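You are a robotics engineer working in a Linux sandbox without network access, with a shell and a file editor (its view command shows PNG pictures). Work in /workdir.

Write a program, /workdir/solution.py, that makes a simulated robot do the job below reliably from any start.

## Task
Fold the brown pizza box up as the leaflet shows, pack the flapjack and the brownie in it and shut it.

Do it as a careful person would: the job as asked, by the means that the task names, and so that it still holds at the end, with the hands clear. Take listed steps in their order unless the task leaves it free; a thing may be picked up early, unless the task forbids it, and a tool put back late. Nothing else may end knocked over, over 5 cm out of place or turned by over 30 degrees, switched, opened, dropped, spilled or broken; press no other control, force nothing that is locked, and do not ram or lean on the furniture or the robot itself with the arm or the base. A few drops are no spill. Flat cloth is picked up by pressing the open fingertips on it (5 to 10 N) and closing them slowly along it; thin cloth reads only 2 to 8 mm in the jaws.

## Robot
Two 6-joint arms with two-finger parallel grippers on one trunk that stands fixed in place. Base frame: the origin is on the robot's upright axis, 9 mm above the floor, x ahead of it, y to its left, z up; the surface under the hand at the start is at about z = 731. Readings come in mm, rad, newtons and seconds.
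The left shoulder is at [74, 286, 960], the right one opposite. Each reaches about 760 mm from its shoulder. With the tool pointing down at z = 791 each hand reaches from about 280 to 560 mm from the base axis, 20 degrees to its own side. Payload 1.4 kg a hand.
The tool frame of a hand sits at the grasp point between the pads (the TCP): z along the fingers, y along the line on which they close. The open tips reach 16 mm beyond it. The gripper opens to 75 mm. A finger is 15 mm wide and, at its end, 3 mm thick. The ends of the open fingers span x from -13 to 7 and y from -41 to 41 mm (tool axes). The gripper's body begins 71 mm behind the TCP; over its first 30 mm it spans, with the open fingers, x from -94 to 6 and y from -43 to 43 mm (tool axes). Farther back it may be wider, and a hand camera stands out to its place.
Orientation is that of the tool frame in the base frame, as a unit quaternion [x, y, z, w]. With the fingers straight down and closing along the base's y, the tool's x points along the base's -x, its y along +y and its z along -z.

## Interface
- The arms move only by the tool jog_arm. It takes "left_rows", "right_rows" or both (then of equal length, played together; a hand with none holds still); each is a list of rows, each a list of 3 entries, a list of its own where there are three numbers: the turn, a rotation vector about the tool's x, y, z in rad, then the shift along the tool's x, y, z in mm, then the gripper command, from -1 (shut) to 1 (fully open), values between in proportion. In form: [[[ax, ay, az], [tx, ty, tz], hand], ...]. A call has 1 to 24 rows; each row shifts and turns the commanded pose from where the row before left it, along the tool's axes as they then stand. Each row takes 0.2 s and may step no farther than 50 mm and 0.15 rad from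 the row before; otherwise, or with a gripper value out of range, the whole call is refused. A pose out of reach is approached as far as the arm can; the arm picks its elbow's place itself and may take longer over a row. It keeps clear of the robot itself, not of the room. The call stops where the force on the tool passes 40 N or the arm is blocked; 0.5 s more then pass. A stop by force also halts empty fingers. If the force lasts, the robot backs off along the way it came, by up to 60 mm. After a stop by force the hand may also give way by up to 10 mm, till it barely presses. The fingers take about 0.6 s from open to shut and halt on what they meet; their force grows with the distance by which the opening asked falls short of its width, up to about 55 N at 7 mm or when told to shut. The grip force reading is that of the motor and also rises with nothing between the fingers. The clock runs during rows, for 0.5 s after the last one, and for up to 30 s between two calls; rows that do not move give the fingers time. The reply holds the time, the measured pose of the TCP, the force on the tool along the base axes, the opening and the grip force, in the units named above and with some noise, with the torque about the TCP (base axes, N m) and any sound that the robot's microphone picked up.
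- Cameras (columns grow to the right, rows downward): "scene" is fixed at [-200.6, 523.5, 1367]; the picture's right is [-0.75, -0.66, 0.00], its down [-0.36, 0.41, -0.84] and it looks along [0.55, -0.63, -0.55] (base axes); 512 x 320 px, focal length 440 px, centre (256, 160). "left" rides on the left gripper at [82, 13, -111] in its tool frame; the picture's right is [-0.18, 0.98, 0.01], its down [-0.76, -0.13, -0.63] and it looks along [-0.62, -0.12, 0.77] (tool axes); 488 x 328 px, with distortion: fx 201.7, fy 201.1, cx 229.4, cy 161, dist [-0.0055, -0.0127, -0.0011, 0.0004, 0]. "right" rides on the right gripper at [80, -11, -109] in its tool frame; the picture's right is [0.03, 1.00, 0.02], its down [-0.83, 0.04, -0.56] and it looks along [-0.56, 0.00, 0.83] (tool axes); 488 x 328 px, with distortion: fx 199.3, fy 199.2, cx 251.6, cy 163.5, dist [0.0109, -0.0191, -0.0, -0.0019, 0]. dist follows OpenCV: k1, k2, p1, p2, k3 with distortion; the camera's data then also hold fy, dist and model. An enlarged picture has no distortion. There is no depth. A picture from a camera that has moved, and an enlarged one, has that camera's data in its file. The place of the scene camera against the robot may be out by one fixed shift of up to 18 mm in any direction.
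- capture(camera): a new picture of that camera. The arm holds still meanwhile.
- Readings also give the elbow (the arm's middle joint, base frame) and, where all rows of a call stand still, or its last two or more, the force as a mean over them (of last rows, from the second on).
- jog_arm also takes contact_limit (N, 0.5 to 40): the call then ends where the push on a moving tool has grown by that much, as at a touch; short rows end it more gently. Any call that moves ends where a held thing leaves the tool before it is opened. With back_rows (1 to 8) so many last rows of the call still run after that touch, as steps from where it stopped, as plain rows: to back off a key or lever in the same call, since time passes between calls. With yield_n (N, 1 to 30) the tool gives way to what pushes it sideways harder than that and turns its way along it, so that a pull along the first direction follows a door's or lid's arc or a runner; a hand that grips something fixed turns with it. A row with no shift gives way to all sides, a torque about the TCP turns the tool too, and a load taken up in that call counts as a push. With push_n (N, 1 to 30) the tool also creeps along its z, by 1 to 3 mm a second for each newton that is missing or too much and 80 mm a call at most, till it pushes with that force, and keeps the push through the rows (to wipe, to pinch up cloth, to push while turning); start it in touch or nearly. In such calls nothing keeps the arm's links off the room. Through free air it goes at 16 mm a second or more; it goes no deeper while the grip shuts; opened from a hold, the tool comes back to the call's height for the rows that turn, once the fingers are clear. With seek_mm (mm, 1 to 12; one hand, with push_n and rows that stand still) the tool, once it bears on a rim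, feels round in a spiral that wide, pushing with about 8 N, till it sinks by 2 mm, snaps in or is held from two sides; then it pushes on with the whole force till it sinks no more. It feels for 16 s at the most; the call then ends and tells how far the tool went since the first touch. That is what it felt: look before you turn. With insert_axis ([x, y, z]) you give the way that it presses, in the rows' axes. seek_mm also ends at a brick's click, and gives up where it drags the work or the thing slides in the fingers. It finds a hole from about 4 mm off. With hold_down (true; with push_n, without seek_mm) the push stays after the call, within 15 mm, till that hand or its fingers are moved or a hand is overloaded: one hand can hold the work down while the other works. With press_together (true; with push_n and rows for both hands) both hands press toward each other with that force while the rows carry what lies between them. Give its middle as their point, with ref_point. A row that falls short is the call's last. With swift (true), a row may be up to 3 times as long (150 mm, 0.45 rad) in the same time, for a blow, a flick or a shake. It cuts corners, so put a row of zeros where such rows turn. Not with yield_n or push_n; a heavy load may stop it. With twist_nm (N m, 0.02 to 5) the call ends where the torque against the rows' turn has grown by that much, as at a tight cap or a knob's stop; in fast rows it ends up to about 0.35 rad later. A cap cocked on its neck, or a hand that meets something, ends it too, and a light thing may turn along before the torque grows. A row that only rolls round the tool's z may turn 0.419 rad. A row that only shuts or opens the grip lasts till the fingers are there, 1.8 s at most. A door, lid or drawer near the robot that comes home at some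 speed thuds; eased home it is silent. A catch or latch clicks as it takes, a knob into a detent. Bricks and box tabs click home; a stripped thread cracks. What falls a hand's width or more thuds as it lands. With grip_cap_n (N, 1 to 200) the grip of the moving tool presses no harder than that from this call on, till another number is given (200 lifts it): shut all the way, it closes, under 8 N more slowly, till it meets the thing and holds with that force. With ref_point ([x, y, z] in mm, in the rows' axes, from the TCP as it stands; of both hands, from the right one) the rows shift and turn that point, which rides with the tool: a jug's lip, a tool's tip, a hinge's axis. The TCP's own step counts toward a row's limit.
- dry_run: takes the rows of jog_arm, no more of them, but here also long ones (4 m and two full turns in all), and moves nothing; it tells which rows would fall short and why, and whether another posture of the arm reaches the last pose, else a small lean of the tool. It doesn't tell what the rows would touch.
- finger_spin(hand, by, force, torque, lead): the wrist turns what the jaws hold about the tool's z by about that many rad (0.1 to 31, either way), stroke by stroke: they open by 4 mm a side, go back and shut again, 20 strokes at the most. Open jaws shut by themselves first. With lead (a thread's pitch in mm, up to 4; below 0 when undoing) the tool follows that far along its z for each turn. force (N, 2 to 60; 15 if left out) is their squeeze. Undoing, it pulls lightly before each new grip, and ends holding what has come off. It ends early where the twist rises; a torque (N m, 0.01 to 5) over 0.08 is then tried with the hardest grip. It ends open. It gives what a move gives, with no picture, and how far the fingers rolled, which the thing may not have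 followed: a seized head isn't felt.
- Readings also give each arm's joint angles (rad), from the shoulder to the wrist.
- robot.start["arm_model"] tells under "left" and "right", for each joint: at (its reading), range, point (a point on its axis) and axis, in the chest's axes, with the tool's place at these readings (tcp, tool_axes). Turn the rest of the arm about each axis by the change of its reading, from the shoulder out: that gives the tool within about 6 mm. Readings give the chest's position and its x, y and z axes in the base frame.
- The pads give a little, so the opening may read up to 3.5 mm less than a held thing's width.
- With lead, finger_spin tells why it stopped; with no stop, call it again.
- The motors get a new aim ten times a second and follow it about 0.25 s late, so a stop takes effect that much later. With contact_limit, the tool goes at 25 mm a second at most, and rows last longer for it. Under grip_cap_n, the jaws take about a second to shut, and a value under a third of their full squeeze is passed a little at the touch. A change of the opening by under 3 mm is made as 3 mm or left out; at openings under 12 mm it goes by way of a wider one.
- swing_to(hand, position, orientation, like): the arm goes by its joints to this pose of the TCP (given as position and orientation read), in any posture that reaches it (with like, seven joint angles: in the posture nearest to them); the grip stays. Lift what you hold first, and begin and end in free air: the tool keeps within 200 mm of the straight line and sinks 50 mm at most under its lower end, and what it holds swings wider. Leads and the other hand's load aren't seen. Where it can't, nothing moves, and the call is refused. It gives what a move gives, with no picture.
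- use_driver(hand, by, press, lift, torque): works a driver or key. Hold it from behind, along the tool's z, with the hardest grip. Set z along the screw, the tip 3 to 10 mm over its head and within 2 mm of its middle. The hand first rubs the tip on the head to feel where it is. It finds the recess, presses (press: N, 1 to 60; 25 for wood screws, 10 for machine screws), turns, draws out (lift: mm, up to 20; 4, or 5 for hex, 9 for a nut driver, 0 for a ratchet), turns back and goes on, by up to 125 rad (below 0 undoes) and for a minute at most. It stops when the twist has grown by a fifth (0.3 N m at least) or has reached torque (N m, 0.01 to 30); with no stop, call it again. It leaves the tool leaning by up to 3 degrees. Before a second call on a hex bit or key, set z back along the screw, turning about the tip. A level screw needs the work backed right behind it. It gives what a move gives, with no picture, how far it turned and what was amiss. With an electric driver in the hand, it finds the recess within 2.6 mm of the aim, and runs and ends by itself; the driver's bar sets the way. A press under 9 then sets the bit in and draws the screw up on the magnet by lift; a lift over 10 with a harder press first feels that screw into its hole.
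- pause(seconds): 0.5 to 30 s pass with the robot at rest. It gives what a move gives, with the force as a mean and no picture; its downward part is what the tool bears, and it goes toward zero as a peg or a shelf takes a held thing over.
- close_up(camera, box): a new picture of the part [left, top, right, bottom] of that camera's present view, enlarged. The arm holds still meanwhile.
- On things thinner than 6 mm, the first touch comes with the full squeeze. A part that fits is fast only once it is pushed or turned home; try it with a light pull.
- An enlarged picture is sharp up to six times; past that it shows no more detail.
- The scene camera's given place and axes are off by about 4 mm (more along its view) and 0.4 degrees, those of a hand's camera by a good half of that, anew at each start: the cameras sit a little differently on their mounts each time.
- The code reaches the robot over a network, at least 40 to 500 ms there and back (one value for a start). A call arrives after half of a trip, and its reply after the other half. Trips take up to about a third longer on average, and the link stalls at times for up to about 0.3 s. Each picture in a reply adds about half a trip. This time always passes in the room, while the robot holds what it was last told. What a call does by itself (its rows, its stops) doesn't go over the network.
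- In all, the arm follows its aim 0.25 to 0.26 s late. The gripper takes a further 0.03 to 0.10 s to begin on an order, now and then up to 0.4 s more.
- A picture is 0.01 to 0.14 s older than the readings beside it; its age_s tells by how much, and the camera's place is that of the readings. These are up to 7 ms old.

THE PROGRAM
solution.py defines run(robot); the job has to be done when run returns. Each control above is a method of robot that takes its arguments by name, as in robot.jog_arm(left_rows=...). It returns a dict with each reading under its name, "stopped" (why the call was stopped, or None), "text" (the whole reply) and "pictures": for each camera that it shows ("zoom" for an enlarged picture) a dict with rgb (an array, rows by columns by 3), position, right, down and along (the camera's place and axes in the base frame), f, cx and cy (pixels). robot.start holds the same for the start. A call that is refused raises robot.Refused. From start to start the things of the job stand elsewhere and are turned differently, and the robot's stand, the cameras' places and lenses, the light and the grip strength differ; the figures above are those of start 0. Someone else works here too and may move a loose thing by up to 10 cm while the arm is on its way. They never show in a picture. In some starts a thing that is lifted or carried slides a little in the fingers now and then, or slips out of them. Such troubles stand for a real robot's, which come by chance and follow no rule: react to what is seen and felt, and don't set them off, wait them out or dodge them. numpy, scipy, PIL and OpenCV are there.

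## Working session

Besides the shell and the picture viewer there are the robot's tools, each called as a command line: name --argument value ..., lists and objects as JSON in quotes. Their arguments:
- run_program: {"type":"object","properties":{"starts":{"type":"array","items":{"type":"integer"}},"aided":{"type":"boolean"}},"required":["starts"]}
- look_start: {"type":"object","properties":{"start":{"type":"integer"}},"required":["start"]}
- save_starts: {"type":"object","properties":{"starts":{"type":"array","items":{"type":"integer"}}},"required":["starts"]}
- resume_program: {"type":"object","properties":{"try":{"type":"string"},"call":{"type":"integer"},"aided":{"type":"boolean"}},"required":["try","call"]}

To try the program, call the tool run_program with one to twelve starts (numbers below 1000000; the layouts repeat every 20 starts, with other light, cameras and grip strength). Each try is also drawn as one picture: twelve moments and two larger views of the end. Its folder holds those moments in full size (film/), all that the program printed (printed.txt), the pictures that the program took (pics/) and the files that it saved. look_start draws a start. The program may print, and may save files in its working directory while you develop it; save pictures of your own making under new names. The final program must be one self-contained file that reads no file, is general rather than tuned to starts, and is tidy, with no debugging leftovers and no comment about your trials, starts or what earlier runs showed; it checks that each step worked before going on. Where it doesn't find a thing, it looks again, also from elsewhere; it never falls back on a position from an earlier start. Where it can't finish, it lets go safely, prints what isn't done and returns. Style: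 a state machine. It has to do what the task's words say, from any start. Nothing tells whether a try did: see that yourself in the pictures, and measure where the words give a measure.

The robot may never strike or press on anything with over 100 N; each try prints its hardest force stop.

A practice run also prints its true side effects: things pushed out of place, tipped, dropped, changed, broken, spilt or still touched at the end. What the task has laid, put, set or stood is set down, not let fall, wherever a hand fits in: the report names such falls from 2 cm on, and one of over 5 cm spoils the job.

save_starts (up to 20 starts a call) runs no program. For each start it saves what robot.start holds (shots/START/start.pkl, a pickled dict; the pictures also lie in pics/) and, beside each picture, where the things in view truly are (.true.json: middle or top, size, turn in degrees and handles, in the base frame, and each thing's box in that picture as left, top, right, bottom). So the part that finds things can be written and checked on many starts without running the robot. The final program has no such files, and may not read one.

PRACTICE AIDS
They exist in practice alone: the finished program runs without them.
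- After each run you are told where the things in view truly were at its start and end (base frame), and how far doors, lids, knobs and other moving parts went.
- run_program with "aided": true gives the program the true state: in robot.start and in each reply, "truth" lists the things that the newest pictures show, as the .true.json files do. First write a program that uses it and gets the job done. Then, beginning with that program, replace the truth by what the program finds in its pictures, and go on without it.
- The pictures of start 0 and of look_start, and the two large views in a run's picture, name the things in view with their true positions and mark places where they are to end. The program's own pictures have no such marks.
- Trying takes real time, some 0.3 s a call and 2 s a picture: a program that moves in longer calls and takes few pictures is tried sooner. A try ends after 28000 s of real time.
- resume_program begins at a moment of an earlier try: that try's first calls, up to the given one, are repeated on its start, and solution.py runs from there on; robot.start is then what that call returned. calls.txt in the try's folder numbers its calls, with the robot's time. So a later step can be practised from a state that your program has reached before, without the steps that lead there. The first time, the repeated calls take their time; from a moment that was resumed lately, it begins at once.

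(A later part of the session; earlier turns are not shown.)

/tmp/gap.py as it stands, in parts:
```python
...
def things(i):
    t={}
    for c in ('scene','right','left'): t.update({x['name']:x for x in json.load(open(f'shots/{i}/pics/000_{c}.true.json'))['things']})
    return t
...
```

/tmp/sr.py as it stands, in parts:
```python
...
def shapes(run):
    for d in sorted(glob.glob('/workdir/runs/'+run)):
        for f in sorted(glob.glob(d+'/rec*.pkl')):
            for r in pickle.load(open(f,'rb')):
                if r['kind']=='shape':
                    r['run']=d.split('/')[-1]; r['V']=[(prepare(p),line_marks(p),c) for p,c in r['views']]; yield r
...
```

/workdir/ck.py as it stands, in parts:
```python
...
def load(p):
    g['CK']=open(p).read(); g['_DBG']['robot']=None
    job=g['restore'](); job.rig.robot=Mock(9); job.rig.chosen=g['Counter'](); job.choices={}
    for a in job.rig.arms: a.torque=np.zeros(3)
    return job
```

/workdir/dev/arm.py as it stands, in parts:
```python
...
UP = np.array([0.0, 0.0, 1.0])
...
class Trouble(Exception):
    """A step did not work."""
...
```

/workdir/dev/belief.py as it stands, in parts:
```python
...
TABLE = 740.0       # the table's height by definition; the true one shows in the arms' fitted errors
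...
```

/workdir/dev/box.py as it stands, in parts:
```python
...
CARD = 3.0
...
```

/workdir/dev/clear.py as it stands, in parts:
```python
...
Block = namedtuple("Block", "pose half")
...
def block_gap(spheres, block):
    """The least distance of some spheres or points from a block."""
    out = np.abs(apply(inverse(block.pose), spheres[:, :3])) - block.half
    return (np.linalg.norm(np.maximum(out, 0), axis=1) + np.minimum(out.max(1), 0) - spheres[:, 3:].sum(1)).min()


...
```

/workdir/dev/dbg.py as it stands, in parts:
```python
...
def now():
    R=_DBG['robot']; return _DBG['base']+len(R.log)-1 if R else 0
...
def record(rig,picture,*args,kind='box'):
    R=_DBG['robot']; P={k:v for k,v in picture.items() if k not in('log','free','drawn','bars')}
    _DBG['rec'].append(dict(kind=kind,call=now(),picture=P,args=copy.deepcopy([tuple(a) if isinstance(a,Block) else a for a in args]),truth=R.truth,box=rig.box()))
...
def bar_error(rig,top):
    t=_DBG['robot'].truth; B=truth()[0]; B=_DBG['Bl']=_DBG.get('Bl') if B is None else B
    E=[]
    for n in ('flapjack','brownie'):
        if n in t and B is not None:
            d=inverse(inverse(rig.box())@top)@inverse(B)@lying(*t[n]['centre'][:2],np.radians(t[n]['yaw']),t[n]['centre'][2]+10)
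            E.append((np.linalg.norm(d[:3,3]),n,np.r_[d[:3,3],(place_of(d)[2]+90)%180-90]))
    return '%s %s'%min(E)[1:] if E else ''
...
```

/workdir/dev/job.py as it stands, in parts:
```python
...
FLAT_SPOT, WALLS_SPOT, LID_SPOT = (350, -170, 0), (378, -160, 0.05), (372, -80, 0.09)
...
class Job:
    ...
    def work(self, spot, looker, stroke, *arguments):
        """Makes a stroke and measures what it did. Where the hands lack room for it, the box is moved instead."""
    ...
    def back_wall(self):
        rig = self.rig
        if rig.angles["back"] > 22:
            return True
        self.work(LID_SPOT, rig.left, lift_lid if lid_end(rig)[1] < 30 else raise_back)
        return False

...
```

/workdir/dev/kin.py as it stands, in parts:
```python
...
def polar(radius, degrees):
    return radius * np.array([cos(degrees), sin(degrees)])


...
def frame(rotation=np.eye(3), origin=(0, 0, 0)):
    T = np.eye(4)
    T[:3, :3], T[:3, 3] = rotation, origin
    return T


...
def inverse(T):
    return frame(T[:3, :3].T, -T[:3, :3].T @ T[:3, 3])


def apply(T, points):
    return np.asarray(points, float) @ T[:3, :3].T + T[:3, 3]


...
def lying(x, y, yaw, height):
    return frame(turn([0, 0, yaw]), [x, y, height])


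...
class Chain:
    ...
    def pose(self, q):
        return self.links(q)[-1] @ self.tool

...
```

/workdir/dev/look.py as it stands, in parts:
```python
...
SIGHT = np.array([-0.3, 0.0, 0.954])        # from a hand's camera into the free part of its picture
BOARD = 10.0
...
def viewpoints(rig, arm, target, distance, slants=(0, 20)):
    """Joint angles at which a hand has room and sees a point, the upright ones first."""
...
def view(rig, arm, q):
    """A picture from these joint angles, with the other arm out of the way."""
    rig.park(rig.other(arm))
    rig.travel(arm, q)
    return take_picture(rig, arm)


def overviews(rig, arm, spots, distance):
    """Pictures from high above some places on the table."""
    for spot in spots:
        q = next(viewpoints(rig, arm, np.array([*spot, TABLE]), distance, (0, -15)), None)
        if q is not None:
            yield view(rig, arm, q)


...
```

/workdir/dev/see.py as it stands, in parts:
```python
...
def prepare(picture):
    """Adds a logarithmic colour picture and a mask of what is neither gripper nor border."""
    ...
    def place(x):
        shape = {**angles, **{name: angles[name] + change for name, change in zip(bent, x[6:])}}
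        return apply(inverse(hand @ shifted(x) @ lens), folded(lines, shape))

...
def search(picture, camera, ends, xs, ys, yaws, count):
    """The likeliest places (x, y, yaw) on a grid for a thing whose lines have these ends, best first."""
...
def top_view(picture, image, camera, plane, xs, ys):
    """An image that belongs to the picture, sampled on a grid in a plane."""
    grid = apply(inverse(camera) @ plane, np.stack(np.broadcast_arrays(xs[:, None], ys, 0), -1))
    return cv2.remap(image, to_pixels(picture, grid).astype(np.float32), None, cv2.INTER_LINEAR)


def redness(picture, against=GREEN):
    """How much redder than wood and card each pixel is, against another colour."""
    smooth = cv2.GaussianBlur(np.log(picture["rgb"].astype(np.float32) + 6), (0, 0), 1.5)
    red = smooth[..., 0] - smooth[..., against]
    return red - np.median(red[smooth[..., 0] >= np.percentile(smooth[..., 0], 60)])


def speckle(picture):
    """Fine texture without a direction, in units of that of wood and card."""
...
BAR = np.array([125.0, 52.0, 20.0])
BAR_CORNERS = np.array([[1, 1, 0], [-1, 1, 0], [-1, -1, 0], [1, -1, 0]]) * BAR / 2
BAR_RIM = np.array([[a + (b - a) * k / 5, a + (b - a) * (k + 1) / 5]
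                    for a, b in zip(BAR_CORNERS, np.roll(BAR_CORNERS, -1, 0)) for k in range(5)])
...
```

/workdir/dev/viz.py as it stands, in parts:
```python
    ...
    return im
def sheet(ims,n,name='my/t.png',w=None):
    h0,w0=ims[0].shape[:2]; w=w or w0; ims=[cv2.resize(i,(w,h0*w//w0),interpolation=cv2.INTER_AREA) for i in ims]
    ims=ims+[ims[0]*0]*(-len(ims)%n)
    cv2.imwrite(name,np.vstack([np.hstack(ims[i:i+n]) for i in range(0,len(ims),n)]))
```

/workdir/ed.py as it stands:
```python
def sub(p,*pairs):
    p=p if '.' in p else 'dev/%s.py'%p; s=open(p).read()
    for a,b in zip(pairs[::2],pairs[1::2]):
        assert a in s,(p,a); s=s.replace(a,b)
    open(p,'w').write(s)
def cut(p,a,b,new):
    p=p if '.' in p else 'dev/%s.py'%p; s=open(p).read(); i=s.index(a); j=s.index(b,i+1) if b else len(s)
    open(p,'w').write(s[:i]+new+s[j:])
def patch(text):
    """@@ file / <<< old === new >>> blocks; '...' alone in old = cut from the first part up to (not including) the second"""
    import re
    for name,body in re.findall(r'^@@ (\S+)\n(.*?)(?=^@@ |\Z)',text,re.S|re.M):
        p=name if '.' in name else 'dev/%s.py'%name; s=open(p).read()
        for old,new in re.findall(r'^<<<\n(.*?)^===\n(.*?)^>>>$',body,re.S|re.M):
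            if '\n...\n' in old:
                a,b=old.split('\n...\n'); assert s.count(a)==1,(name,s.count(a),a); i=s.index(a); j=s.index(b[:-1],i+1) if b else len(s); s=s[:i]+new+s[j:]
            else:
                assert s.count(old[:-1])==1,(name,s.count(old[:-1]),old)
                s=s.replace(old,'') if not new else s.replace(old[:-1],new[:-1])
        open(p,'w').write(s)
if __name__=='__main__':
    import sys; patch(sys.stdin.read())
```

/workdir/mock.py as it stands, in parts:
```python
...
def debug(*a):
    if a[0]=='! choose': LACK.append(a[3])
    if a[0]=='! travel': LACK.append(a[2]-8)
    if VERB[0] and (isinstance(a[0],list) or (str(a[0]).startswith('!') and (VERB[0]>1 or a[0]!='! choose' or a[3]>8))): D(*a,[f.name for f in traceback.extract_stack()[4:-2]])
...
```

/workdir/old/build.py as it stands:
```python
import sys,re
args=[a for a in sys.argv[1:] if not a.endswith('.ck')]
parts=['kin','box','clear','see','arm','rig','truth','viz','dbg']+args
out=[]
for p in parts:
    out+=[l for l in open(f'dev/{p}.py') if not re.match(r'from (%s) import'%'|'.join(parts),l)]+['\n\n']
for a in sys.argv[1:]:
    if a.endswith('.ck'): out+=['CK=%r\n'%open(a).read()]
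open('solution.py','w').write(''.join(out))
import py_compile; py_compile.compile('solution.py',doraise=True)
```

```bash
cd /workdir && cat > /tmp/bd2.py <<'E'
import sys; sys.path.insert(0,'/workdir/dev')
from pack import *
import pickle
DS=pickle.load(open('my/boards.pkl','rb'))
xs, ys = np.arange(170, 680, 4.0), np.arange(-120, 480, 4.0)
def patch(mask,op,cl):
    m=ndimage.binary_opening(mask, iterations=op)
    labels,_=ndimage.label(ndimage.binary_dilation(m,iterations=cl)); labels=labels*m
    i, j = np.nonzero(labels == 1 + np.bincount(labels.ravel(), minlength=2)[1:].argmax())
    return cv2.minAreaRect(np.c_[xs[i], ys[j]].astype(np.float32)),len(i)
for d,P,cam,t in DS:
    red=top_view(P,redness(P),cam,frame(origin=(TABLE + BOARD) * UP),xs,ys)
    o=[]
    for op,cl in ((2,4),(1,4),(1,8),(2,8)):
        (m,s,y),n=patch(red<-.15,op,cl); o.append('%4.0f %4.0f %3.0fx%3.0f n%4d'%(m[0]-t['centre'][0],m[1]-t['centre'][1],*sorted(s),n))
    print(d[5:],sorted(t['size'][:2]),' | '.join(o))
E
python3 /tmp/bd2.py
```

```text
069_start20 [167.0, 191.0]  -10   -1 161x187 n 817 |  -10   -1 162x187 n 866 |  -10   -1 162x187 n 866 |  -10   -1 161x187 n 817
069_start21 [186.0, 194.0]   34  -44  95x105 n 347 |   33  -40  97x113 n 365 |   -8   -5 174x185 n 808 |   -8   -5 174x185 n 734
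069_start22 [169.0, 186.0]   -8    2 163x181 n 800 |   -8    1 164x181 n 812 |   -8    1 164x181 n 812 |   -8    2 163x181 n 800
069_start23 [175.0, 209.0]    2   -3 170x203 n1037 |    2   -3 170x203 n1079 |    2   -3 170x203 n1079 |    2   -3 170x203 n1037
069_start24 [177.0, 208.0]   -1    2 173x206 n1116 |   -1    2 173x206 n1156 |   -1    2 173x206 n1156 |   -1    2 173x206 n1116
069_start25 [175.0, 191.0]   -4   -6 172x184 n 764 |    0   -4 171x187 n 963 |    0   -4 171x187 n 963 |    0   -4 171x186 n 829
069_start29 [170.0, 190.0]    1   -4 164x184 n 866 |    1   -4 164x184 n 884 |    1   -4 164x184 n 884 |    1   -4 164x184 n 866
069_start32 [185.0, 198.0]  -23  -31 110x181 n 609 |  -23  -31 110x181 n 625 |   11   -7 180x193 n 987 |   11   -7 180x193 n 965
069_start35 [182.0, 212.0]   -2   -7 172x208 n 905 |   -3   -7 176x206 n1117 |   -3   -7 176x206 n1117 |   -3   -7 176x206 n1059
069_start36 [184.0, 205.0]    7   -1 170x203 n1049 |    7   -1 170x203 n1065 |    7   -1 170x203 n1065 |    7   -1 170x203 n1049
069_start39 [168.0, 206.0]    6    1 161x199 n 973 |    6    1 161x199 n 992 |    6    1 161x199 n 992 |    6    1 161x199 n 973
064_start40 [167.0, 191.0]  -10   -3 164x186 n 790 |  -10   -3 164x186 n 839 |  -10   -3 164x186 n 839 |  -10   -3 164x186 n 790
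064_start47 [191.0, 210.0]   41  -10 131x178 n 735 |    8   -2 179x198 n 998 |    8   -2 180x198 n1009 |    8   -2 179x198 n 927
064_start49 [170.0, 190.0]    2   -4 162x180 n 856 |    2   -4 162x180 n 866 |    2   -4 162x180 n 866 |    2   -4 162x180 n 856
064_start52 [185.0, 198.0]   77   41  40x167 n 238 |   74   40  45x170 n 244 |   74   40  45x170 n 244 |   77   41  40x167 n 238
065_start21 [186.0, 194.0]   33  -45  95x100 n 339 |   33  -42  96x109 n 357 |   -8   -5 174x184 n 802 |   -8   -5 174x184 n 719
065_start25 [175.0, 191.0]   -4   -6 172x184 n 756 |   -1   -4 171x187 n 950 |   -1   -4 171x187 n 950 |   -0   -4 171x185 n 783
065_start37 [191.0, 194.0]   14   58  84x191 n 544 |   -7    1 184x188 n1015 |   -7    1 184x188 n1015 |   -7    1 184x188 n 936
065_start49 [170.0, 190.0]    1   -5 161x182 n 850 |    1   -5 163x182 n 866 |    1   -5 163x182 n 866 |    1   -5 161x182 n 850
065_start52 [185.0, 198.0]   75   43  40x161 n 231 |   74   42  42x167 n 239 |   74   42  42x167 n 239 |   75   43  40x161 n 231
067_start21 [186.0, 194.0]   33  -43  92x105 n 340 |   32  -40 100x117 n 362 |   -8   -4 176x183 n 797 |   -8   -4 175x184 n 699
067_start25 [175.0, 191.0]   -4   -6 172x184 n 758 |   -1   -4 171x187 n 947 |   -1   -4 171x187 n 947 |   -0   -4 171x186 n 803
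067_start49 [170.0, 190.0]    2   -5 161x182 n 852 |    2   -5 161x182 n 866 |    2   -5 161x182 n 866 |    2   -5 161x182 n 852
068_start21 [186.0, 194.0]   18  -59  78x127 n 346 |   34  -40  98x113 n 367 |   -7   -4 175x185 n 809 |   -7   -4 175x185 n 739
068_start25 [175.0, 191.0]   -4   -6 172x184 n 757 |   -1   -4 171x187 n 950 |   -1   -4 171x187 n 950 |   -0   -4 171x186 n 802
068_start49 [170.0, 190.0]    2   -5 161x182 n 847 |    2   -5 161x182 n 861 |    2   -5 161x182 n 861 |    2   -5 161x182 n 847
```

```bash
cd /workdir && cat > /tmp/bd3.py <<'E'
import sys; sys.path.insert(0,'/workdir/dev')
from pack import *
import pickle
DS=pickle.load(open('my/boards.pkl','rb'))
xs, ys = np.arange(170, 680, 4.0), np.arange(-120, 480, 4.0)
ims=[]
for d,P,cam,t in DS:
    F=frame(origin=(TABLE + BOARD) * UP)
    red=top_view(P,redness(P),cam,F,xs,ys)
    print(d[5:],np.percentile(red,(1,2,3,4,6,10,20,50)).round(2))
    if d[5:] in('064_start52','069_start32'):
        ims.append(np.hstack([P['rgb'][...,::-1],np.repeat(np.uint8(np.clip(128+400*redness(P),0,255))[...,None],3,2)]))
cv2.imwrite('my/t.png',np.vstack(ims))
E
python3 /tmp/bd3.py
```

```text
069_start20 [-0.29 -0.27 -0.24 -0.2  -0.09 -0.07 -0.02  0.  ]
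069_start21 [-0.25 -0.24 -0.22 -0.17 -0.05 -0.02  0.    0.06]
069_start22 [-0.34 -0.32 -0.29 -0.19 -0.1  -0.07 -0.03  0.02]
069_start23 [-0.35 -0.33 -0.31 -0.27 -0.18 -0.12 -0.1   0.03]
069_start24 [-0.36 -0.35 -0.34 -0.32 -0.16 -0.08 -0.    0.  ]
069_start25 [-0.36 -0.35 -0.33 -0.26 -0.16 -0.12 -0.04  0.  ]
069_start29 [-0.29 -0.28 -0.25 -0.2  -0.12 -0.08 -0.02  0.  ]
069_start32 [-0.31 -0.29 -0.28 -0.23 -0.14 -0.1  -0.03  0.  ]
069_start35 [-0.31 -0.29 -0.28 -0.26 -0.17 -0.12 -0.04  0.  ]
069_start36 [-0.32 -0.31 -0.3  -0.28 -0.15 -0.12 -0.05  0.  ]
069_start39 [-0.35 -0.33 -0.31 -0.25 -0.17 -0.13 -0.04  0.06]
064_start40 [-0.34 -0.31 -0.27 -0.19 -0.12 -0.08 -0.02  0.02]
064_start47 [-0.19 -0.18 -0.17 -0.17 -0.13 -0.03 -0.02  0.  ]
064_start49 [-0.33 -0.31 -0.27 -0.2  -0.16 -0.11 -0.04  0.  ]
064_start52 [-0.2  -0.19 -0.15 -0.1  -0.01  0.    0.    0.1 ]
065_start21 [-0.25 -0.24 -0.22 -0.17 -0.06 -0.02  0.    0.06]
065_start25 [-0.36 -0.35 -0.33 -0.27 -0.16 -0.12 -0.04  0.  ]
065_start37 [-0.29 -0.28 -0.27 -0.23 -0.12 -0.08 -0.03  0.02]
065_start49 [-0.33 -0.31 -0.27 -0.2  -0.15 -0.11 -0.04  0.  ]
065_start52 [-0.2  -0.18 -0.15 -0.1  -0.01  0.    0.    0.11]
067_start21 [-0.25 -0.24 -0.22 -0.17 -0.06 -0.02  0.    0.06]
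067_start25 [-0.36 -0.35 -0.33 -0.26 -0.16 -0.12 -0.04  0.  ]
067_start49 [-0.33 -0.31 -0.28 -0.21 -0.15 -0.11 -0.04  0.  ]
068_start21 [-0.25 -0.24 -0.22 -0.17 -0.06 -0.02  0.    0.05]
068_start25 [-0.36 -0.35 -0.33 -0.27 -0.16 -0.12 -0.04  0.  ]
068_start49 [-0.33 -0.31 -0.27 -0.21 -0.15 -0.11 -0.04  0.  ]
```

View /workdir/my/t.png

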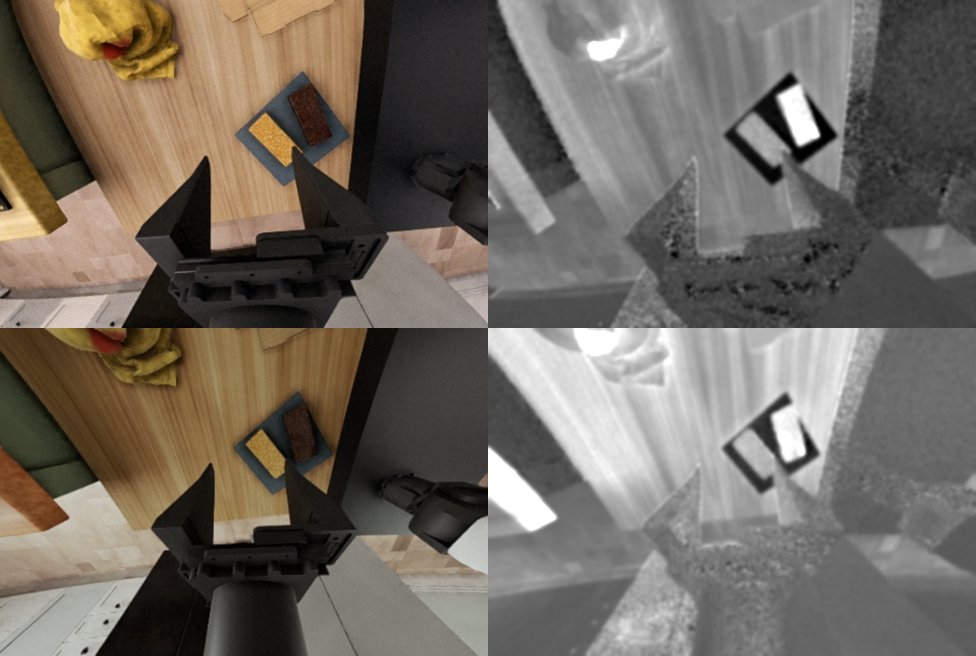

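```bash
cd /workdir && python3 ed.py <<'E'
@@ look
<<<
def largest_patch(mask, xs, ys, height, inset=0.0):
...
def find_leaflet(
===
def largest_patch(mask, xs, ys, height, inset, bridge):
    """The block that stands on the table over the largest patch in a top view, if there is a large one.
    Parts that are only some cells apart count as one."""
    mask = ndimage.binary_opening(mask, iterations=2)
    labels = ndimage.label(ndimage.binary_dilation(mask, iterations=bridge))[0] * mask
    i, j = np.nonzero(labels == 1 + np.bincount(labels.ravel(), minlength=2)[1:].argmax())
    if len(i) < 450:
        return None
    middle, size, yaw = cv2.minAreaRect(np.c_[xs[i], ys[j]].astype(np.float32))
    return Block(lying(*middle, np.radians(yaw), TABLE), np.r_[np.divide(size, 2) - inset, height])


def find_board(rig):
    """The block that the board, the least red thing on the table, fills with the bars on it."""
    arm, xs, ys = rig.left, np.arange(170, 680, 4.0), np.arange(-120, 480, 4.0)
    for picture in overviews(rig, arm, [(370, 160), (460, 200), (300, 250), (400, 60), (420, 330)], 400):
        red = top_view(picture, redness(picture), arm.pose() @ arm.lens, frame(origin=(TABLE + BOARD) * UP), xs, ys)
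        record(rig, picture, arm.pose() @ arm.lens, kind='board')  #DEV
        least, table = np.percentile(red, (1.5, 70))
        board = largest_patch(red < min(0.7 * least + 0.3 * table, table - 0.1), xs, ys, BOARD + BAR[2], -5, 8)
        if board and np.abs(board.half[:2] - 97).max() < 22:
            return board
    raise Trouble("the board with the bars is not to be seen")


>>>
<<<
0.15), xs, ys, 45, 14),
===
0.15), xs, ys, 45, 14, 3),
>>>
E
cat > /tmp/bd2.py <<'E'
import sys; sys.path.insert(0,'/workdir/dev')
from pack import *
import pickle
DS=pickle.load(open('my/boards.pkl','rb'))
xs, ys = np.arange(170, 680, 4.0), np.arange(-120, 480, 4.0)
for d,P,cam,t in DS:
    red=top_view(P,redness(P),cam,frame(origin=(TABLE + BOARD) * UP),xs,ys)
    least, table = np.percentile(red, (1.5, 70))
    b = largest_patch(red < min(0.7 * least + 0.3 * table, table - 0.1), xs, ys, BOARD + BAR[2], -5, 8)
    print(d[5:],np.round(t['centre']),sorted(t['size'][:2]),b and ((b.pose[:2,3]-t['centre'][:2]).round(),np.sort(2*b.half[:2]).round()))
E
python3 /tmp/bd2.py | cut -c1-130 | sed 's/array//g' | head -19
```

```text
069_start20 [329. 182. 737.] [167.0, 191.0] (([-11.,  -1.]), ([170., 194.]))
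069_start21 [363. 171. 742.] [186.0, 194.0] (([-8., -5.]), ([186., 195.]))
069_start22 [318. 190. 748.] [169.0, 186.0] (([-9.,  1.]), ([172., 188.]))
069_start23 [341. 110. 754.] [175.0, 209.0] (([-1., -4.]), ([177., 208.]))
069_start24 [317. 191. 750.] [177.0, 208.0] (([0., 2.]), ([179., 211.]))
069_start25 [326. 164. 752.] [175.0, 191.0] (([-2., -5.]), ([175., 191.]))
069_start29 [384. 174. 746.] [170.0, 190.0] (([ 1., -4.]), ([171., 189.]))
069_start32 [274. 238. 741.] [185.0, 198.0] (([11., -7.]), ([187., 199.]))
069_start35 [344. 225. 736.] [182.0, 212.0] (([-4., -7.]), ([182., 214.]))
069_start36 [368. 113. 737.] [184.0, 205.0] (([ 6., -0.]), ([179., 211.]))
069_start39 [337. 176. 751.] [168.0, 206.0] (([6., 2.]), ([169., 207.]))
064_start40 [329. 182. 737.] [167.0, 191.0] (([-36., -13.]), ([136., 168.]))
064_start47 [370. 126. 744.] [191.0, 210.0] (([ 8., -2.]), ([193., 212.]))
064_start49 [384. 174. 746.] [170.0, 190.0] (([ 0., -4.]), ([167., 187.]))
064_start52 [274. 238. 741.] [185.0, 198.0] (([11., -6.]), ([183., 198.]))
065_start21 [363. 171. 742.] [186.0, 194.0] (([-8., -5.]), ([185., 194.]))
065_start25 [326. 164. 752.] [175.0, 191.0] (([-2., -6.]), ([175., 192.]))
065_start37 [358. 192. 742.] [191.0, 194.0] (([-6.,  0.]), ([191., 195.]))
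065_start49 [384. 174. 746.] [170.0, 190.0] (([ 0., -5.]), ([168., 187.]))
```

```bash
cd /workdir && python3 ed.py <<'E'
@@ look
<<<
        board = largest_patch(red < min(0.7 * least + 0.3 * table, table - 0.1), xs, ys, BOARD + BAR[2], -5, 8)
        if board and np.abs(board.half[:2] - 97).max() < 22:
            return board
===
        for share in (0.58, 0.72):
            board = largest_patch(red < table - max(share * (table - least), 0.1), xs, ys, BOARD + BAR[2], -5, 8)
            if board and np.abs(board.half[:2] - 96).max() < 18:
                return board
>>>
E
sed -i 's/min(0.7 \* least + 0.3 \* table, table - 0.1)/table - max(0.58 * (table - least), 0.1)/' /tmp/bd2.py; python3 /tmp/bd2.py | cut -c1-130 | sed 's/array//g' | grep "064\|069_start\(21\|32\)"; cat /tmp/thing.py; for s in 36 39; do python3 /tmp/thing.py 069_start$s | grep board | head -5; done; ls runs/069_start36 | head -80 | tr '\n' ' '
```

```text
069_start21 [363. 171. 742.] [186.0, 194.0] (([-8., -4.]), ([189., 198.]))
069_start32 [274. 238. 741.] [185.0, 198.0] (([11., -7.]), ([190., 202.]))
064_start40 [329. 182. 737.] [167.0, 191.0] (([-10.,  -2.]), ([173., 195.]))
064_start47 [370. 126. 744.] [191.0, 210.0] (([ 8., -2.]), ([197., 214.]))
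064_start49 [384. 174. 746.] [170.0, 190.0] (([ 2., -4.]), ([171., 190.]))
064_start52 [274. 238. 741.] [185.0, 198.0] (([12., -6.]), ([188., 201.]))
import sys,pickle,glob; sys.path.insert(0,'/workdir/dev')
from truth import *
L=pickle.load(open(sorted(glob.glob('/workdir/runs/*'+sys.argv[1]))[-1]+'/log.pkl','rb')); was={}
for i,(n,k,r) in enumerate(L):
    for name,t in truth_of(r).items():
        if name not in PANELS and 'inside' not in name and 'centre' in t:
            c=np.r_[t['centre'],t.get('yaw',0)]
            if name not in was or np.abs(c-was[name]).max()>5: print(i,name,c.round()); was[name]=c
0 tray bake board [368. 113. 737. -95.]
1676 tray bake board [360. 134. 737. -87.]
1678 tray bake board [353. 149. 737. -83.]
0 tray bake board [337. 176. 751. -85.]
1854 tray bake board [328. 195. 751. -80.]
back_wall_1388.ck back_wall_1421.ck back_wall_1458.ck back_wall_1495.ck back_wall_1516.ck back_wall_1567.ck calls.txt debug.txt ears_300.ck ears_341.ck ears_378.ck ears_427.ck ears_476.ck film film.png front_wall_477.ck front_wall_524.ck front_wall_547.ck front_wall_624.ck inner_wall_1029.ck inner_wall_1064.ck inner_wall_625.ck inner_wall_655.ck inner_wall_688.ck inner_wall_771.ck inner_wall_832.ck inner_wall_893.ck inner_wall_958.ck lid_edges_1132.ck lid_edges_1196.ck lid_edges_1231.ck lid_edges_1293.ck lid_edges_1332.ck lid_edges_1387.ck log.pkl pack_1570.ck pack_1585.ck pack_1600.ck pack_1615.ck pack_1630.ck pack_1645.ck pics printed.txt rec00.pkl rec01.pkl rec02.pkl rec03.pkl rec04.pkl rec05.pkl rec06.pkl rec07.pkl rec08.pkl rec09.pkl shut_1757.ck shut_1782.ck shut_1848.ck shut_1875.ck sides_117.ck sides_178.ck sides_201.ck sides_236.ck sides_299.ck sides_80.ck sn0080.jpg sn0300.jpg sn0477.jpg sn0625.jpg sn1388.jpg sn1693.jpg sn1702.jpg sn1812.jpg sn1821.jpg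 solution.py 
```

```bash
cd /workdir && python3 ed.py <<'E'
@@ see
<<<
    green = picture["log"][..., 1]
...
BAR = np.array(
===
    grey = picture["rgb"].astype(np.float32).mean(2)
    slopes = cv2.Sobel(grey, cv2.CV_32F, 0, 1) + 1j * cv2.Sobel(grey, cv2.CV_32F, 1, 0)
    aligned, energy = (ndimage.gaussian_filter(part, 1.5) for part in (slopes ** 2, np.abs(slopes) ** 2))
    grain = np.sqrt(np.maximum(energy - np.abs(aligned), 1e-6))
    return grain / np.median(grain[grey >= np.percentile(grey, 60)])


>>>
<<<
def fit_bar(picture, camera, top):
===
def fit_bar(picture, camera, top, spread=(3, 3, 0.5, 0.04)):
>>>
<<<
np.diag([3, 3, 0.5, 0.04]) ** 2, 2)
===
np.diag(spread) ** 2, 2)
>>>
<<<
np.clip(rough / 2.5, 0, 1)
===
np.clip(rough / 1.8, 0, 1)
>>>
E
cat > /tmp/feat2.py <<'E'
import sys; sys.path.insert(0,'/workdir/dev')
from pack import *
import pickle
np.set_printoptions(precision=2,suppress=True,linewidth=200)
C=sum((pickle.load(open('/tmp/cand%d.pkl'%k,'rb')) for k in(0,1)),[])
R={'flapjack':[],'brownie':[],'false':[],'off':[]}; nf=[]
for d,cs in C:
    P=prepare(d['P']); cam=d['hand']@d['lens']; maps=[redness(P),speckle(P)]; best={}; n=0
    for T,m in cs:
        lab='false'
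        for nm,b in d['bars'].items():
            e=inverse(b)@T
            if abs(e[0,3])<20 and abs(e[1,3])<20 and abs(e[1,0])<.2: lab=nm
            elif lab=='false' and abs(e[0,3])<80 and abs(e[1,3])<40: lab='off'
        face=(T,np.linspace(-55,55,40),np.linspace(-19,19,14)); red,rough=[np.percentile(top_view(P,im,cam,*face),15) for im in maps]
        s=m.mean()*np.clip(rough/1.8,0,1)*np.clip(3+red/.08,0,1)
        best[lab]=max(best.get(lab,0),s); n+=lab=='false' and s>.3
    for k,v in best.items(): R[k].append(v)
    nf.append(n)
for k,v in R.items(): print(k,len(v),np.percentile(v,(0,5,10,25,50,75,90,100)))
print(len(C),np.bincount(nf))
D=[d for d in pickle.load(open('/workdir/my/bars.pkl','rb')) if d['near']]
for d in D:
    P=prepare(d['P']); cam=d['hand']@d['lens']
    n,b=min(d['bars'].items(),key=lambda nb:np.linalg.norm(nb[1][:2,3]-d['hand'][:2,3]))
    T,s=fit_bar(P,cam,b,(1,3,.5,.03)); print(d['s'],n[0],round(s,2),(inverse(b)@T)[:2,3].round(),end=' | ')
E
python3 /tmp/feat2.py
```

```text
flapjack 51 [0.35 0.52 0.71 0.74 0.82 0.91 0.94 0.97]
brownie 54 [0.17 0.39 0.51 0.58 0.72 0.82 0.87 0.95]
false 96 [0.12 0.19 0.21 0.24 0.29 0.37 0.42 0.58]
off 79 [0.   0.   0.   0.13 0.35 0.55 0.65 0.72]
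96 [53 21 11  6  3  0  0  0  2]
20 b 0.79 [-1.  2.] | 20 f 0.89 [ 0. -2.] | 21 f 0.74 [-1. -1.] | 21 f 0.79 [-0. -1.] | 21 f 0.88 [-0. -1.] | 21 f 0.76 [ 1. -5.] | 21 f 0.84 [ 1. -4.] | 21 f 0.75 [-1. -3.] | 22 f 0.85 [ 0. -1.] | 22 b 0.88 [ 2. -2.] | 23 b 0.86 [-0.  2.] | 23 f 0.6 [-1. -5.] | 23 f 0.37 [ 0. -0.] | 24 b 0.84 [ 1. -1.] | 24 f 0.83 [0. 1.] | 24 b 0.76 [ 1. -2.] | 25 f 0.99 [-1. -4.] | 25 b 0.88 [ 1. -3.] | 25 f 0.58 [-0. -1.] | 29 b 0.81 [-2.  0.] | 29 b 0.66 [0. 1.] | 29 b 0.6 [0. 1.] | 29 b 0.67 [-2.  0.] | 29 b 0.72 [-0.  0.] | 29 b 0.59 [-2.  0.] | 32 b 0.75 [ 1. -5.] | 33 f 0.93 [-0. -1.] | 33 b 0.44 [1. 2.] | 35 f 0.96 [ 1. -4.] | 35 b 0.83 [ 0. -2.] | 39 b 0.83 [2. 1.] | 39 b 0.63 [1. 2.] | 39 b 0.67 [0. 2.] | 39 b 0.58 [1. 0.] | 39 b 0.66 [1. 1.] | 39 b 0.82 [-2. -1.] | 
```

```bash
cd /workdir && grep -A60 "== shut 1" runs/069_start20/debug.txt | cut -c1-190 | head -42; grep -A22 "== back_wall 1" runs/069_start20/debug.txt | grep -v "follow" | cut -c1-170 | head -5; tail -25 runs/069_start20/printed.txt | cut -c1-200 | tail -4
```

```text
[1671] == back_wall 1 t=2309
[1671] ! choose  (('back', 0, 10, -1, 46), ((0, 12), 90, 0, -1)) 0.4
[1674] look r 154/0.66 0.57 d 0.3 1.3 [332. -80.   4.] [9. 0. 0.]
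[1684] lid 0 -0 99 nan
[1693] look l 43/0.70 0.52 d 0.4 0.8 [332. -80.   4.] [10.  1.  0.]
  File "solution.py", line 2274, in run
    for k in range(0,len(_DBG['rec']),16): pickle.dump(_DBG['rec'][k:k+16],open('rec%02d.pkl'%(k//16),'wb'))
                                           ~~~~~~~~~~~^^^^^^^^^^^^^^^^^^^^^^^^^^^^^^^^^^^^^^^^^^^^^^^^^^^^^^
_pickle.PicklingError: Can't pickle <class '<run_path>.Block'>: import of module '<run_path>' failed
```

```bash
cd /workdir && tail -22 runs/069_start20/debug.txt | cut -c1-190; echo; tail -30 runs/069_start25/debug.txt | cut -c1-190; ls runs/069_start20/sn* runs/069_start25/sn*
```

```text
[2204] look l 51/0.52 0.43 d 2.1 6.3 [332. -96.   1.] [12. 23. -2.]
[2209] look l 38/0.44 0.23 d 0.3 3.3 [ 333. -104.   -1.] [11. 31.  0.]
[2212] look l 34/0.47 0.27 d 0.5 3.3 [ 333. -104.   -1.] [11. 31.  0.]
[2215] look l 52/0.51 0.53 d 0.3 3.2 [ 333. -104.   -1.] [11. 31.  0.]
[2215] seen [ 331. -106.   -1.] front 49(13) top -4(11) inner 91(71) back 125(89) lid 51(91) flap 20(75) side+ 87(89) front ear+ 84(76) back ear+ 77(100) side- 97(89) back ear- 90(100) wing-
[2215] == shut 3 t=3119
[2215] ! choose  (('front', 0, -10, 1, 38), ('back', 0, 0, -1, 58)) 0.6
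[2218] look l 70/0.55 0.30 d 0.4 1.8 [ 331. -106.   -1.] [13. 33.  0.]
[2238] upright 89 94 72 nan 100 box [24.  9.  1.] tilt 0 tip [ -4.3 -67.7  76.6] err [-4.3  4.1  6.3] F [ 5. -8. -4.] w 75.1
[2242] eased 89 94 72 nan 100 box [24.  9.  1.] tilt 0 tip [ -3.  -54.7  53.7] err [-3.   2.6  3.9] F [-2. -1. -1.] w 75.1
[2259] follow 0 [1. 0. 0.] [-3.8  1.4 -2.6] [0. 0.] 89 93 73 nan 100
[2261] follow 1 [ 0.6  0.3 -0.2] [-0.7 -0.  -0.5] [0. 0.] 89 93 73 nan 100
[2263] follow 2 [ 0.5  0.3 -0.3] [ 0.2  0.  -0.5] [0. 0.] 89 93 73 nan 100
[2265] follow 3 [ 0.5  0.3 -0.3] [0.6 0.  0.5] [0. 0.] 89 93 73 nan 100
[2265] pushed 89 93 73 nan 100 box [23.  9.  1.] tilt 0 tip [ 4.4 84.3 56.8] err [-0.6  0.6  0.1] F [-6.  7.  0.] w 0.0
[2270] pressed 89 93 73 nan 100 box [24.  9.  1.] tilt 0 tip [ -2.6 -52.4  39.2] err [-2.6  3.5 -6.2] F [-4. -1.  2.] w 75.1
[2276] home 89 94 72 nan 100 box [24.  9.  1.] tilt 0 tip [ -2.7 -53.5  40.9] err [-2.7  1.8 -1.3] F [-3. -1.  7.] w 75.1
[2288] look l 39/0.68 0.49 d 2.0 14.4 [ 332. -105.   -1.] [24.  9.  1.]
[2291] look l 43/0.68 0.55 d 0.8 2.0 [342. -93.   1.] [14. -3. -1.]
[2291] seen [342. -94.   0.] front 49(13) top 2(13) inner 91(71) back 82(88) lid 97(93) flap 86(73) front ear+ 82(76) back ear+ 68(98) back ear- 76(98) wing- 80(100)
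[2291] == shut 4 t=3218
[2296] end t=3240 wall=3929 cpu=314

[2987] seen [350. -67.   3.] top 42(17) inner 52(75) back 25(52) lid 66(39) flap 94(60) side+ 72(81) wing+ 83(100) front ear- 95(83) back ear- 87(81) wing- 80(100)
[2987] == shut 2 t=4061
[2987] ! choose  (('front', 0, 10, 1, 38), ('back', 0, 0, -1, 66)) 0.3
[2990] look l 77/0.52 0.46 d 0.5 3.6 [350. -67.   3.] [ 4. -1. -0.]
[3010] upright 92 41 nan 100 100 box [ 9.  8. -0.] tilt 0 tip [ -3.  -73.4  72.7] err [-3.1  3.1 -0. ] F [ 5. -7. -5.] w 75.0
[3016] eased 93 58 61 100 100 box [ 9. 22. -0.] tilt 0 tip [ -3.2 -44.3  68.5] err [-3.3 12.9 18.7] F [-1. -4.  8.] w 75.0
[3033] follow 0 [1. 0. 0.] [19.8 -6.5 -2.3] [-0.1 -1.5] 88 65 63 100 100
[3035] follow 0 [ 3.4 -1.  -0.2] [13.6 -4.9 -2.6] [-0.2 -1.1] 90 62 73 100 100
[3037] follow 0 [ 5.1 -1.  -0.5] [ 5.3 -4.5 -2.3] [-0.2 -0.3] 92 57 85 100 100
[3039] follow 0 [ 5.8 -1.  -0.7] [-5.  -1.3  1.7] [ 0.1 -1.2] 91 60 99 100 100
[3041] follow 1 [ 5.1 -1.  -0.5] [-7.2  4.7  1.8] [ 0.2 -1.7] 90 62 113 100 100
[3043] follow 3 [ 4.2  0.1 -0.4] [4.6 2.6 2.2] [ 0.6 -3.3] 87 65 112 100 100
[3045] follow 3 [ 4.8  0.7 -0.1] [5.3 2.2 1.6] [ 0.8 -3.6] 87 66 111 100 100
[3047] follow 3 [5.4 1.  0. ] [5.1 2.1 1.4] [ 0.8 -3.6] 87 66 111 100 100
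[3049] follow 3 [6.1 1.  0.2] [5.  2.  1.2] [ 0.8 -3.8] 87 66 111 100 100
[3051] follow 3 [6.7 1.  0.3] [4.9 2.  0.9] [ 0.9 -3.9] 87 66 110 100 100
[3053] follow 3 [7.3 1.  0.4] [4.8 2.1 0.7] [ 0.9 -4. ] 87 66 110 100 100
[3055] follow 3 [7.9 1.  0.5] [ 4.2  2.  -0.1] [ 1.2 -4.6] 87 66 109 100 100
[3057] follow 3 [8.  1.  0.4] [ 4.2  2.1 -0.8] [ 1.5 -5.1] 87 66 108 100 100
[3057] pushed 87 66 108 100 100 box [12. 20. -2.] tilt 0 tip [-3.  82.6 59. ] err [0.9 3.5 2.3] F [-4. 15.  1.] w 0.0
[3062] pressed 87 67 107 100 100 box [12. 20. -2.] tilt 0 tip [ -1.1 -56.1  68.6] err [-1.1 -0.2 23.2] F [ -4. -12.  17.] w 74.7
[3068] home 92 76 79 100 100 box [12. 20. -2.] tilt 0 tip [  0.5 -48.5  56.2] err [ 0.4  6.8 14. ] F [-2. -4. 14.] w 75.0
[3080] look l 24/0.63 0.52 d 2.1 5.5 [350. -68.   3.] [11. 19. -2.]
[3083] look l 37/0.43 0.24 d 0.2 0.2 [352. -74.   1.] [10. 26.  0.]
[3086] look l 45/0.60 0.53 d 0.5 4.9 [352. -74.   1.] [10. 26.  0.]
[3086] seen [355. -74.   1.] front 49(32) top 40(14) inner 52(74) back 87(47) lid 1(41) flap 82(62) side+ 70(81) front ear+ 76(78) wing+ 100(100) front ear- 92(78) back ear- 90(81) wing- 80(
[3086] == shut 3 t=4174
[3086] ! choose  (('front', 0, -10, 1, 38), ('back', 0, 10, -1, 66)) 0.7
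[3089] look l 93/0.56 0.41 d 0.3 3.3 [355. -74.   1.] [ 6. 25.  1.]
[3099] end t=4203 wall=5001 cpu=309
runs/069_start20/sn0080.jpg
runs/069_start20/sn0308.jpg
runs/069_start20/sn0508.jpg
runs/069_start20/sn0646.jpg
runs/069_start20/sn1671.jpg
runs/069_start20/sn1782.jpg
runs/069_start20/sn2062.jpg
runs/069_start20/sn2085.jpg
runs/069_start20/sn2157.jpg
runs/069_start20/sn2182.jpg
runs/069_start20/sn2257.jpg
runs/069_start20/sn2266.jpg
runs/069_start20/sn2292.jpg
runs/069_start25/sn0084.jpg
runs/069_start25/sn0410.jpg
runs/069_start25/sn0622.jpg
runs/069_start25/sn0821.jpg
runs/069_start25/sn2579.jpg
runs/069_start25/sn2927.jpg
runs/069_start25/sn2962.jpg
runs/069_start25/sn3031.jpg
runs/069_start25/sn3058.jpg
```

```bash
cd /workdir && python3 ed.py <<'E'
@@ pack
<<<
SLOTS = (33.0, -33.0)       # where the bars' middles go, across the box
...
def bar_way(
===
SLOTS = (35.0, -35.0)       # where the bars' middles go, across the box
SOFT_GRIP = 4.0


def bars_around(rig, picture, place, reach):
    """Frames of what may be a bar's top face within reach of a place, with their scores, the best first."""
    def resting(x, y, yaw):
        on_board = block_gap(np.array([[x, y, TABLE]]), rig.things["board"]) < 0
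        return lying(x, y, yaw, TABLE + BAR[2] + (BOARD if on_board else CARD))

    camera, offsets = rig.left.pose() @ rig.left.lens, np.arange(-reach, reach + 1, 4.0)
    record(rig, picture, camera, place, reach, rig.things["board"], kind='bars')  #DEV
    places = search(picture, camera, BAR_RIM + (TABLE + 27) * UP, place[0] + offsets, place[1] + offsets,
                    np.radians(np.arange(0, 180, 4.0)), reach // 8)
    return sorted((fit_bar(picture, camera, resting(*at)) for at in places), key=lambda fit: -fit[1])


def bar_from_near(rig, top):
    """Looks closely at what may be a bar. Gives the frame of its top face if it is one."""
    for slants in ((17, 0), (-15, 0), (0,)):
        aim = top[:3, 3]
        for q in islice(viewpoints(rig, rig.left, aim, 200, slants), 1):
            seen, score = bars_around(rig, view(rig, rig.left, q), aim, 48)[0]
            debug('bar', seen[:2, 3], round(score, 2), bar_error(rig, seen))  #DEV
            if score > 0.58 and np.linalg.norm(seen[:3, 3] - aim) < 25:
                return seen
            if score < 0.33:
                return None
            top = seen if score > 0.45 else top
    return None


def find_bars(rig, packed):
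    """Frames of the top faces of both bars, the one nearer to the box first. So many should be in it by now."""
    def new(top):
        return all(np.abs(apply(inverse(bar), top[:3, 3])[:2] / BAR[:2]).max() > 0.8 for bar in bars)

    arm, bars = rig.left, []
    box, board = rig.box()[:2, 3], rig.things["board"].pose[:2, 3]
    spots = [box + (0, 20)] * (packed > 0) + [board, (box + board) / 2, box + (20, 0)]
    for picture in overviews(rig, arm, spots + [board + polar(120, way) for way in (0, 180, 90, -90)], 300):
        for top, score in bars_around(rig, picture, apply(arm.pose(), arm.lens[:3, 3] + 300 * SIGHT), 152)[:6]:
            seen = bar_from_near(rig, top) if score > 0.34 and new(top) else None
            if seen is not None and new(seen):
                bars.append(seen)
            if len(bars) == 2:
                return sorted(bars, key=lambda bar: np.linalg.norm(bar[:2, 3] - box))
    raise Trouble("%s not to be seen" % ("one bar is" if bars else "the bars are"))


def lies_in(rig, bar, slot, slack):
    """Whether no corner of a bar is farther outside its place in the box than that."""
    u, v, _ = np.abs(apply(inverse(rig.box()) @ bar, BAR_CORNERS) - (slot, -2, 0)).max(0)
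    return max(u - BAR[1] / 2, v - BAR[0] / 2) < slack


>>>
<<<
    bar, score = fit_bar(picture, arm.pose() @ arm.lens, bar)
===
    bar, score = fit_bar(picture, arm.pose() @ arm.lens, bar, (1, 2.5, 0.5, 0.02))
>>>
<<<
    if score < 0.5:
===
    if score < 0.3:
>>>
@@ job
<<<
        bars = find_bars(rig)
...
        self.work(LID_SPOT, rig.left, pack_bar, free, loose[0])
===
        packed = sum(self.strokes[pack_bar, slot] for slot in SLOTS)
        rig.things["board"] = find_board(rig)
        bars, slack = find_bars(rig, packed), 9 + 2 * max(packed - 2, 0)
        loose = [bar for bar in bars if not any(lies_in(rig, bar, slot, slack) for slot in SLOTS)]
        if not loose:
            return True
        other = bars[1] if loose[0] is bars[0] else bars[0]
        free = max(SLOTS, key=lambda slot: np.linalg.norm(apply(rig.box(), (slot, 0, 0)) - other[:3, 3]))
>>>
<<<
        if rig.angles["back"] > 78 and abs(rig.angles["back"] + rig.angles["lid"] - 182) < 6:
            return True
        self.work(LID_SPOT, rig.left, shut_lid)
===
        if rig.angles["back"] > 75 and abs(rig.angles["back"] + rig.angles["lid"] - 182) < 6:
            return True
        if self.back_wall():
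            self.work(LID_SPOT, rig.left, shut_lid)
>>>
@@ see
<<<
        tried = np.arange(-25, 125, step) if unknown else shapes[0][name] + np.arange(-24, 25, 1.2)
===
        tried = np.arange(-25, 125, step) if unknown else shapes[0][name] + np.arange(-24, 25, 1.2)
        tried = tried[tried < (95 if name == "back" else 180)]
>>>
E
export OMP_NUM_THREADS=1; python3 build.py; (python3 mock.py 9 | tail -5) & (python3 feas.py back lock shut | tail -60); wait
```

```text
close: hands 69 trunk 29 margin 0.18 ['sides', '<genexpr>', 'stands', 'work', 'bend_over', 'go']
[0] ! place tuck_ear [ 367. -165.   -7.] [ 380. -160.    4.] 0.6 2 ['work']
[0] ! place roll_and_lock [ 380. -160.    4.] [370. -80.   4.] 0.5 2 ['work']
close: hands 522 trunk 28 margin 0.22 ['lid_edges', '<genexpr>', 'stands', 'pry', 'work', 'pry_up', 'pry_up', 'go']
back x (335, 350, 365, 380, 395) yaw (-12, 0, 12)
  -50   -   6   1   1   1  |  1   1   1   1   1  |  2   2   2   2   2 
  -80   -   1   1   1   1  |  1   1   1   1   1  |  2   2   2   2   2 
  -95  11   1   1   1   1  |  4t  1   1   1   1  |  2   2   2   2   2 
 -110   -   2   1   1   1  |  6t  2   2   2   2  |  2   2   2   6   7 
lock x (335, 350, 365, 380, 395) yaw (-12, 0, 12)
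  -50   1   0   2   -   -  |  1   0   0   0   1  |  -   9   1   0   0 
  -80   1   4   -   -   -  |  1   1   0   1   -  |  -  12   1   0   0 
  -95   2   -   -   -   -  |  1   1   -   -   -  |  -  14   1   1   0 
 -110   -   -   -   -   -  |  1   1   -   -   -  |  -   -   1   1   - 
shut x (335, 350, 365, 380, 395) yaw (-12, 0, 12)
  -50   1   1   0   0   0  |  0   0   0   0   0  |  1   0   0   1   1 
  -80   1   0   1   0   0  |  0   0   0   0   0  |  1   1   1   1   1 
  -95   3   1   1   0   0  |  0   0   0   0   0  |  1   1   1   1   1 
 -110   1   1   0   0   0  |  0   0   0   0   0  |  1   1   1   1   1 Traceback (most recent call last):
  File "/workdir/mock.py", line 64, in <module>
    try: g['main'](Mock(int(i))); print(i,'ok',N[0]*.2,'s')
         ~~~~~~~~~^^^^^^^^^^^^^^
  File "/tmp/mock_sol_16126.py", line 2341, in main
  File "/tmp/mock_sol_16126.py", line 2064, in run
  File "/tmp/mock_sol_16126.py", line 2209, in pack
  File "/tmp/mock_sol_16126.py", line 1363, in find_board
  File "/tmp/mock_sol_16126.py", line 583, in redness
TypeError: 'int' object is not subscriptable
```

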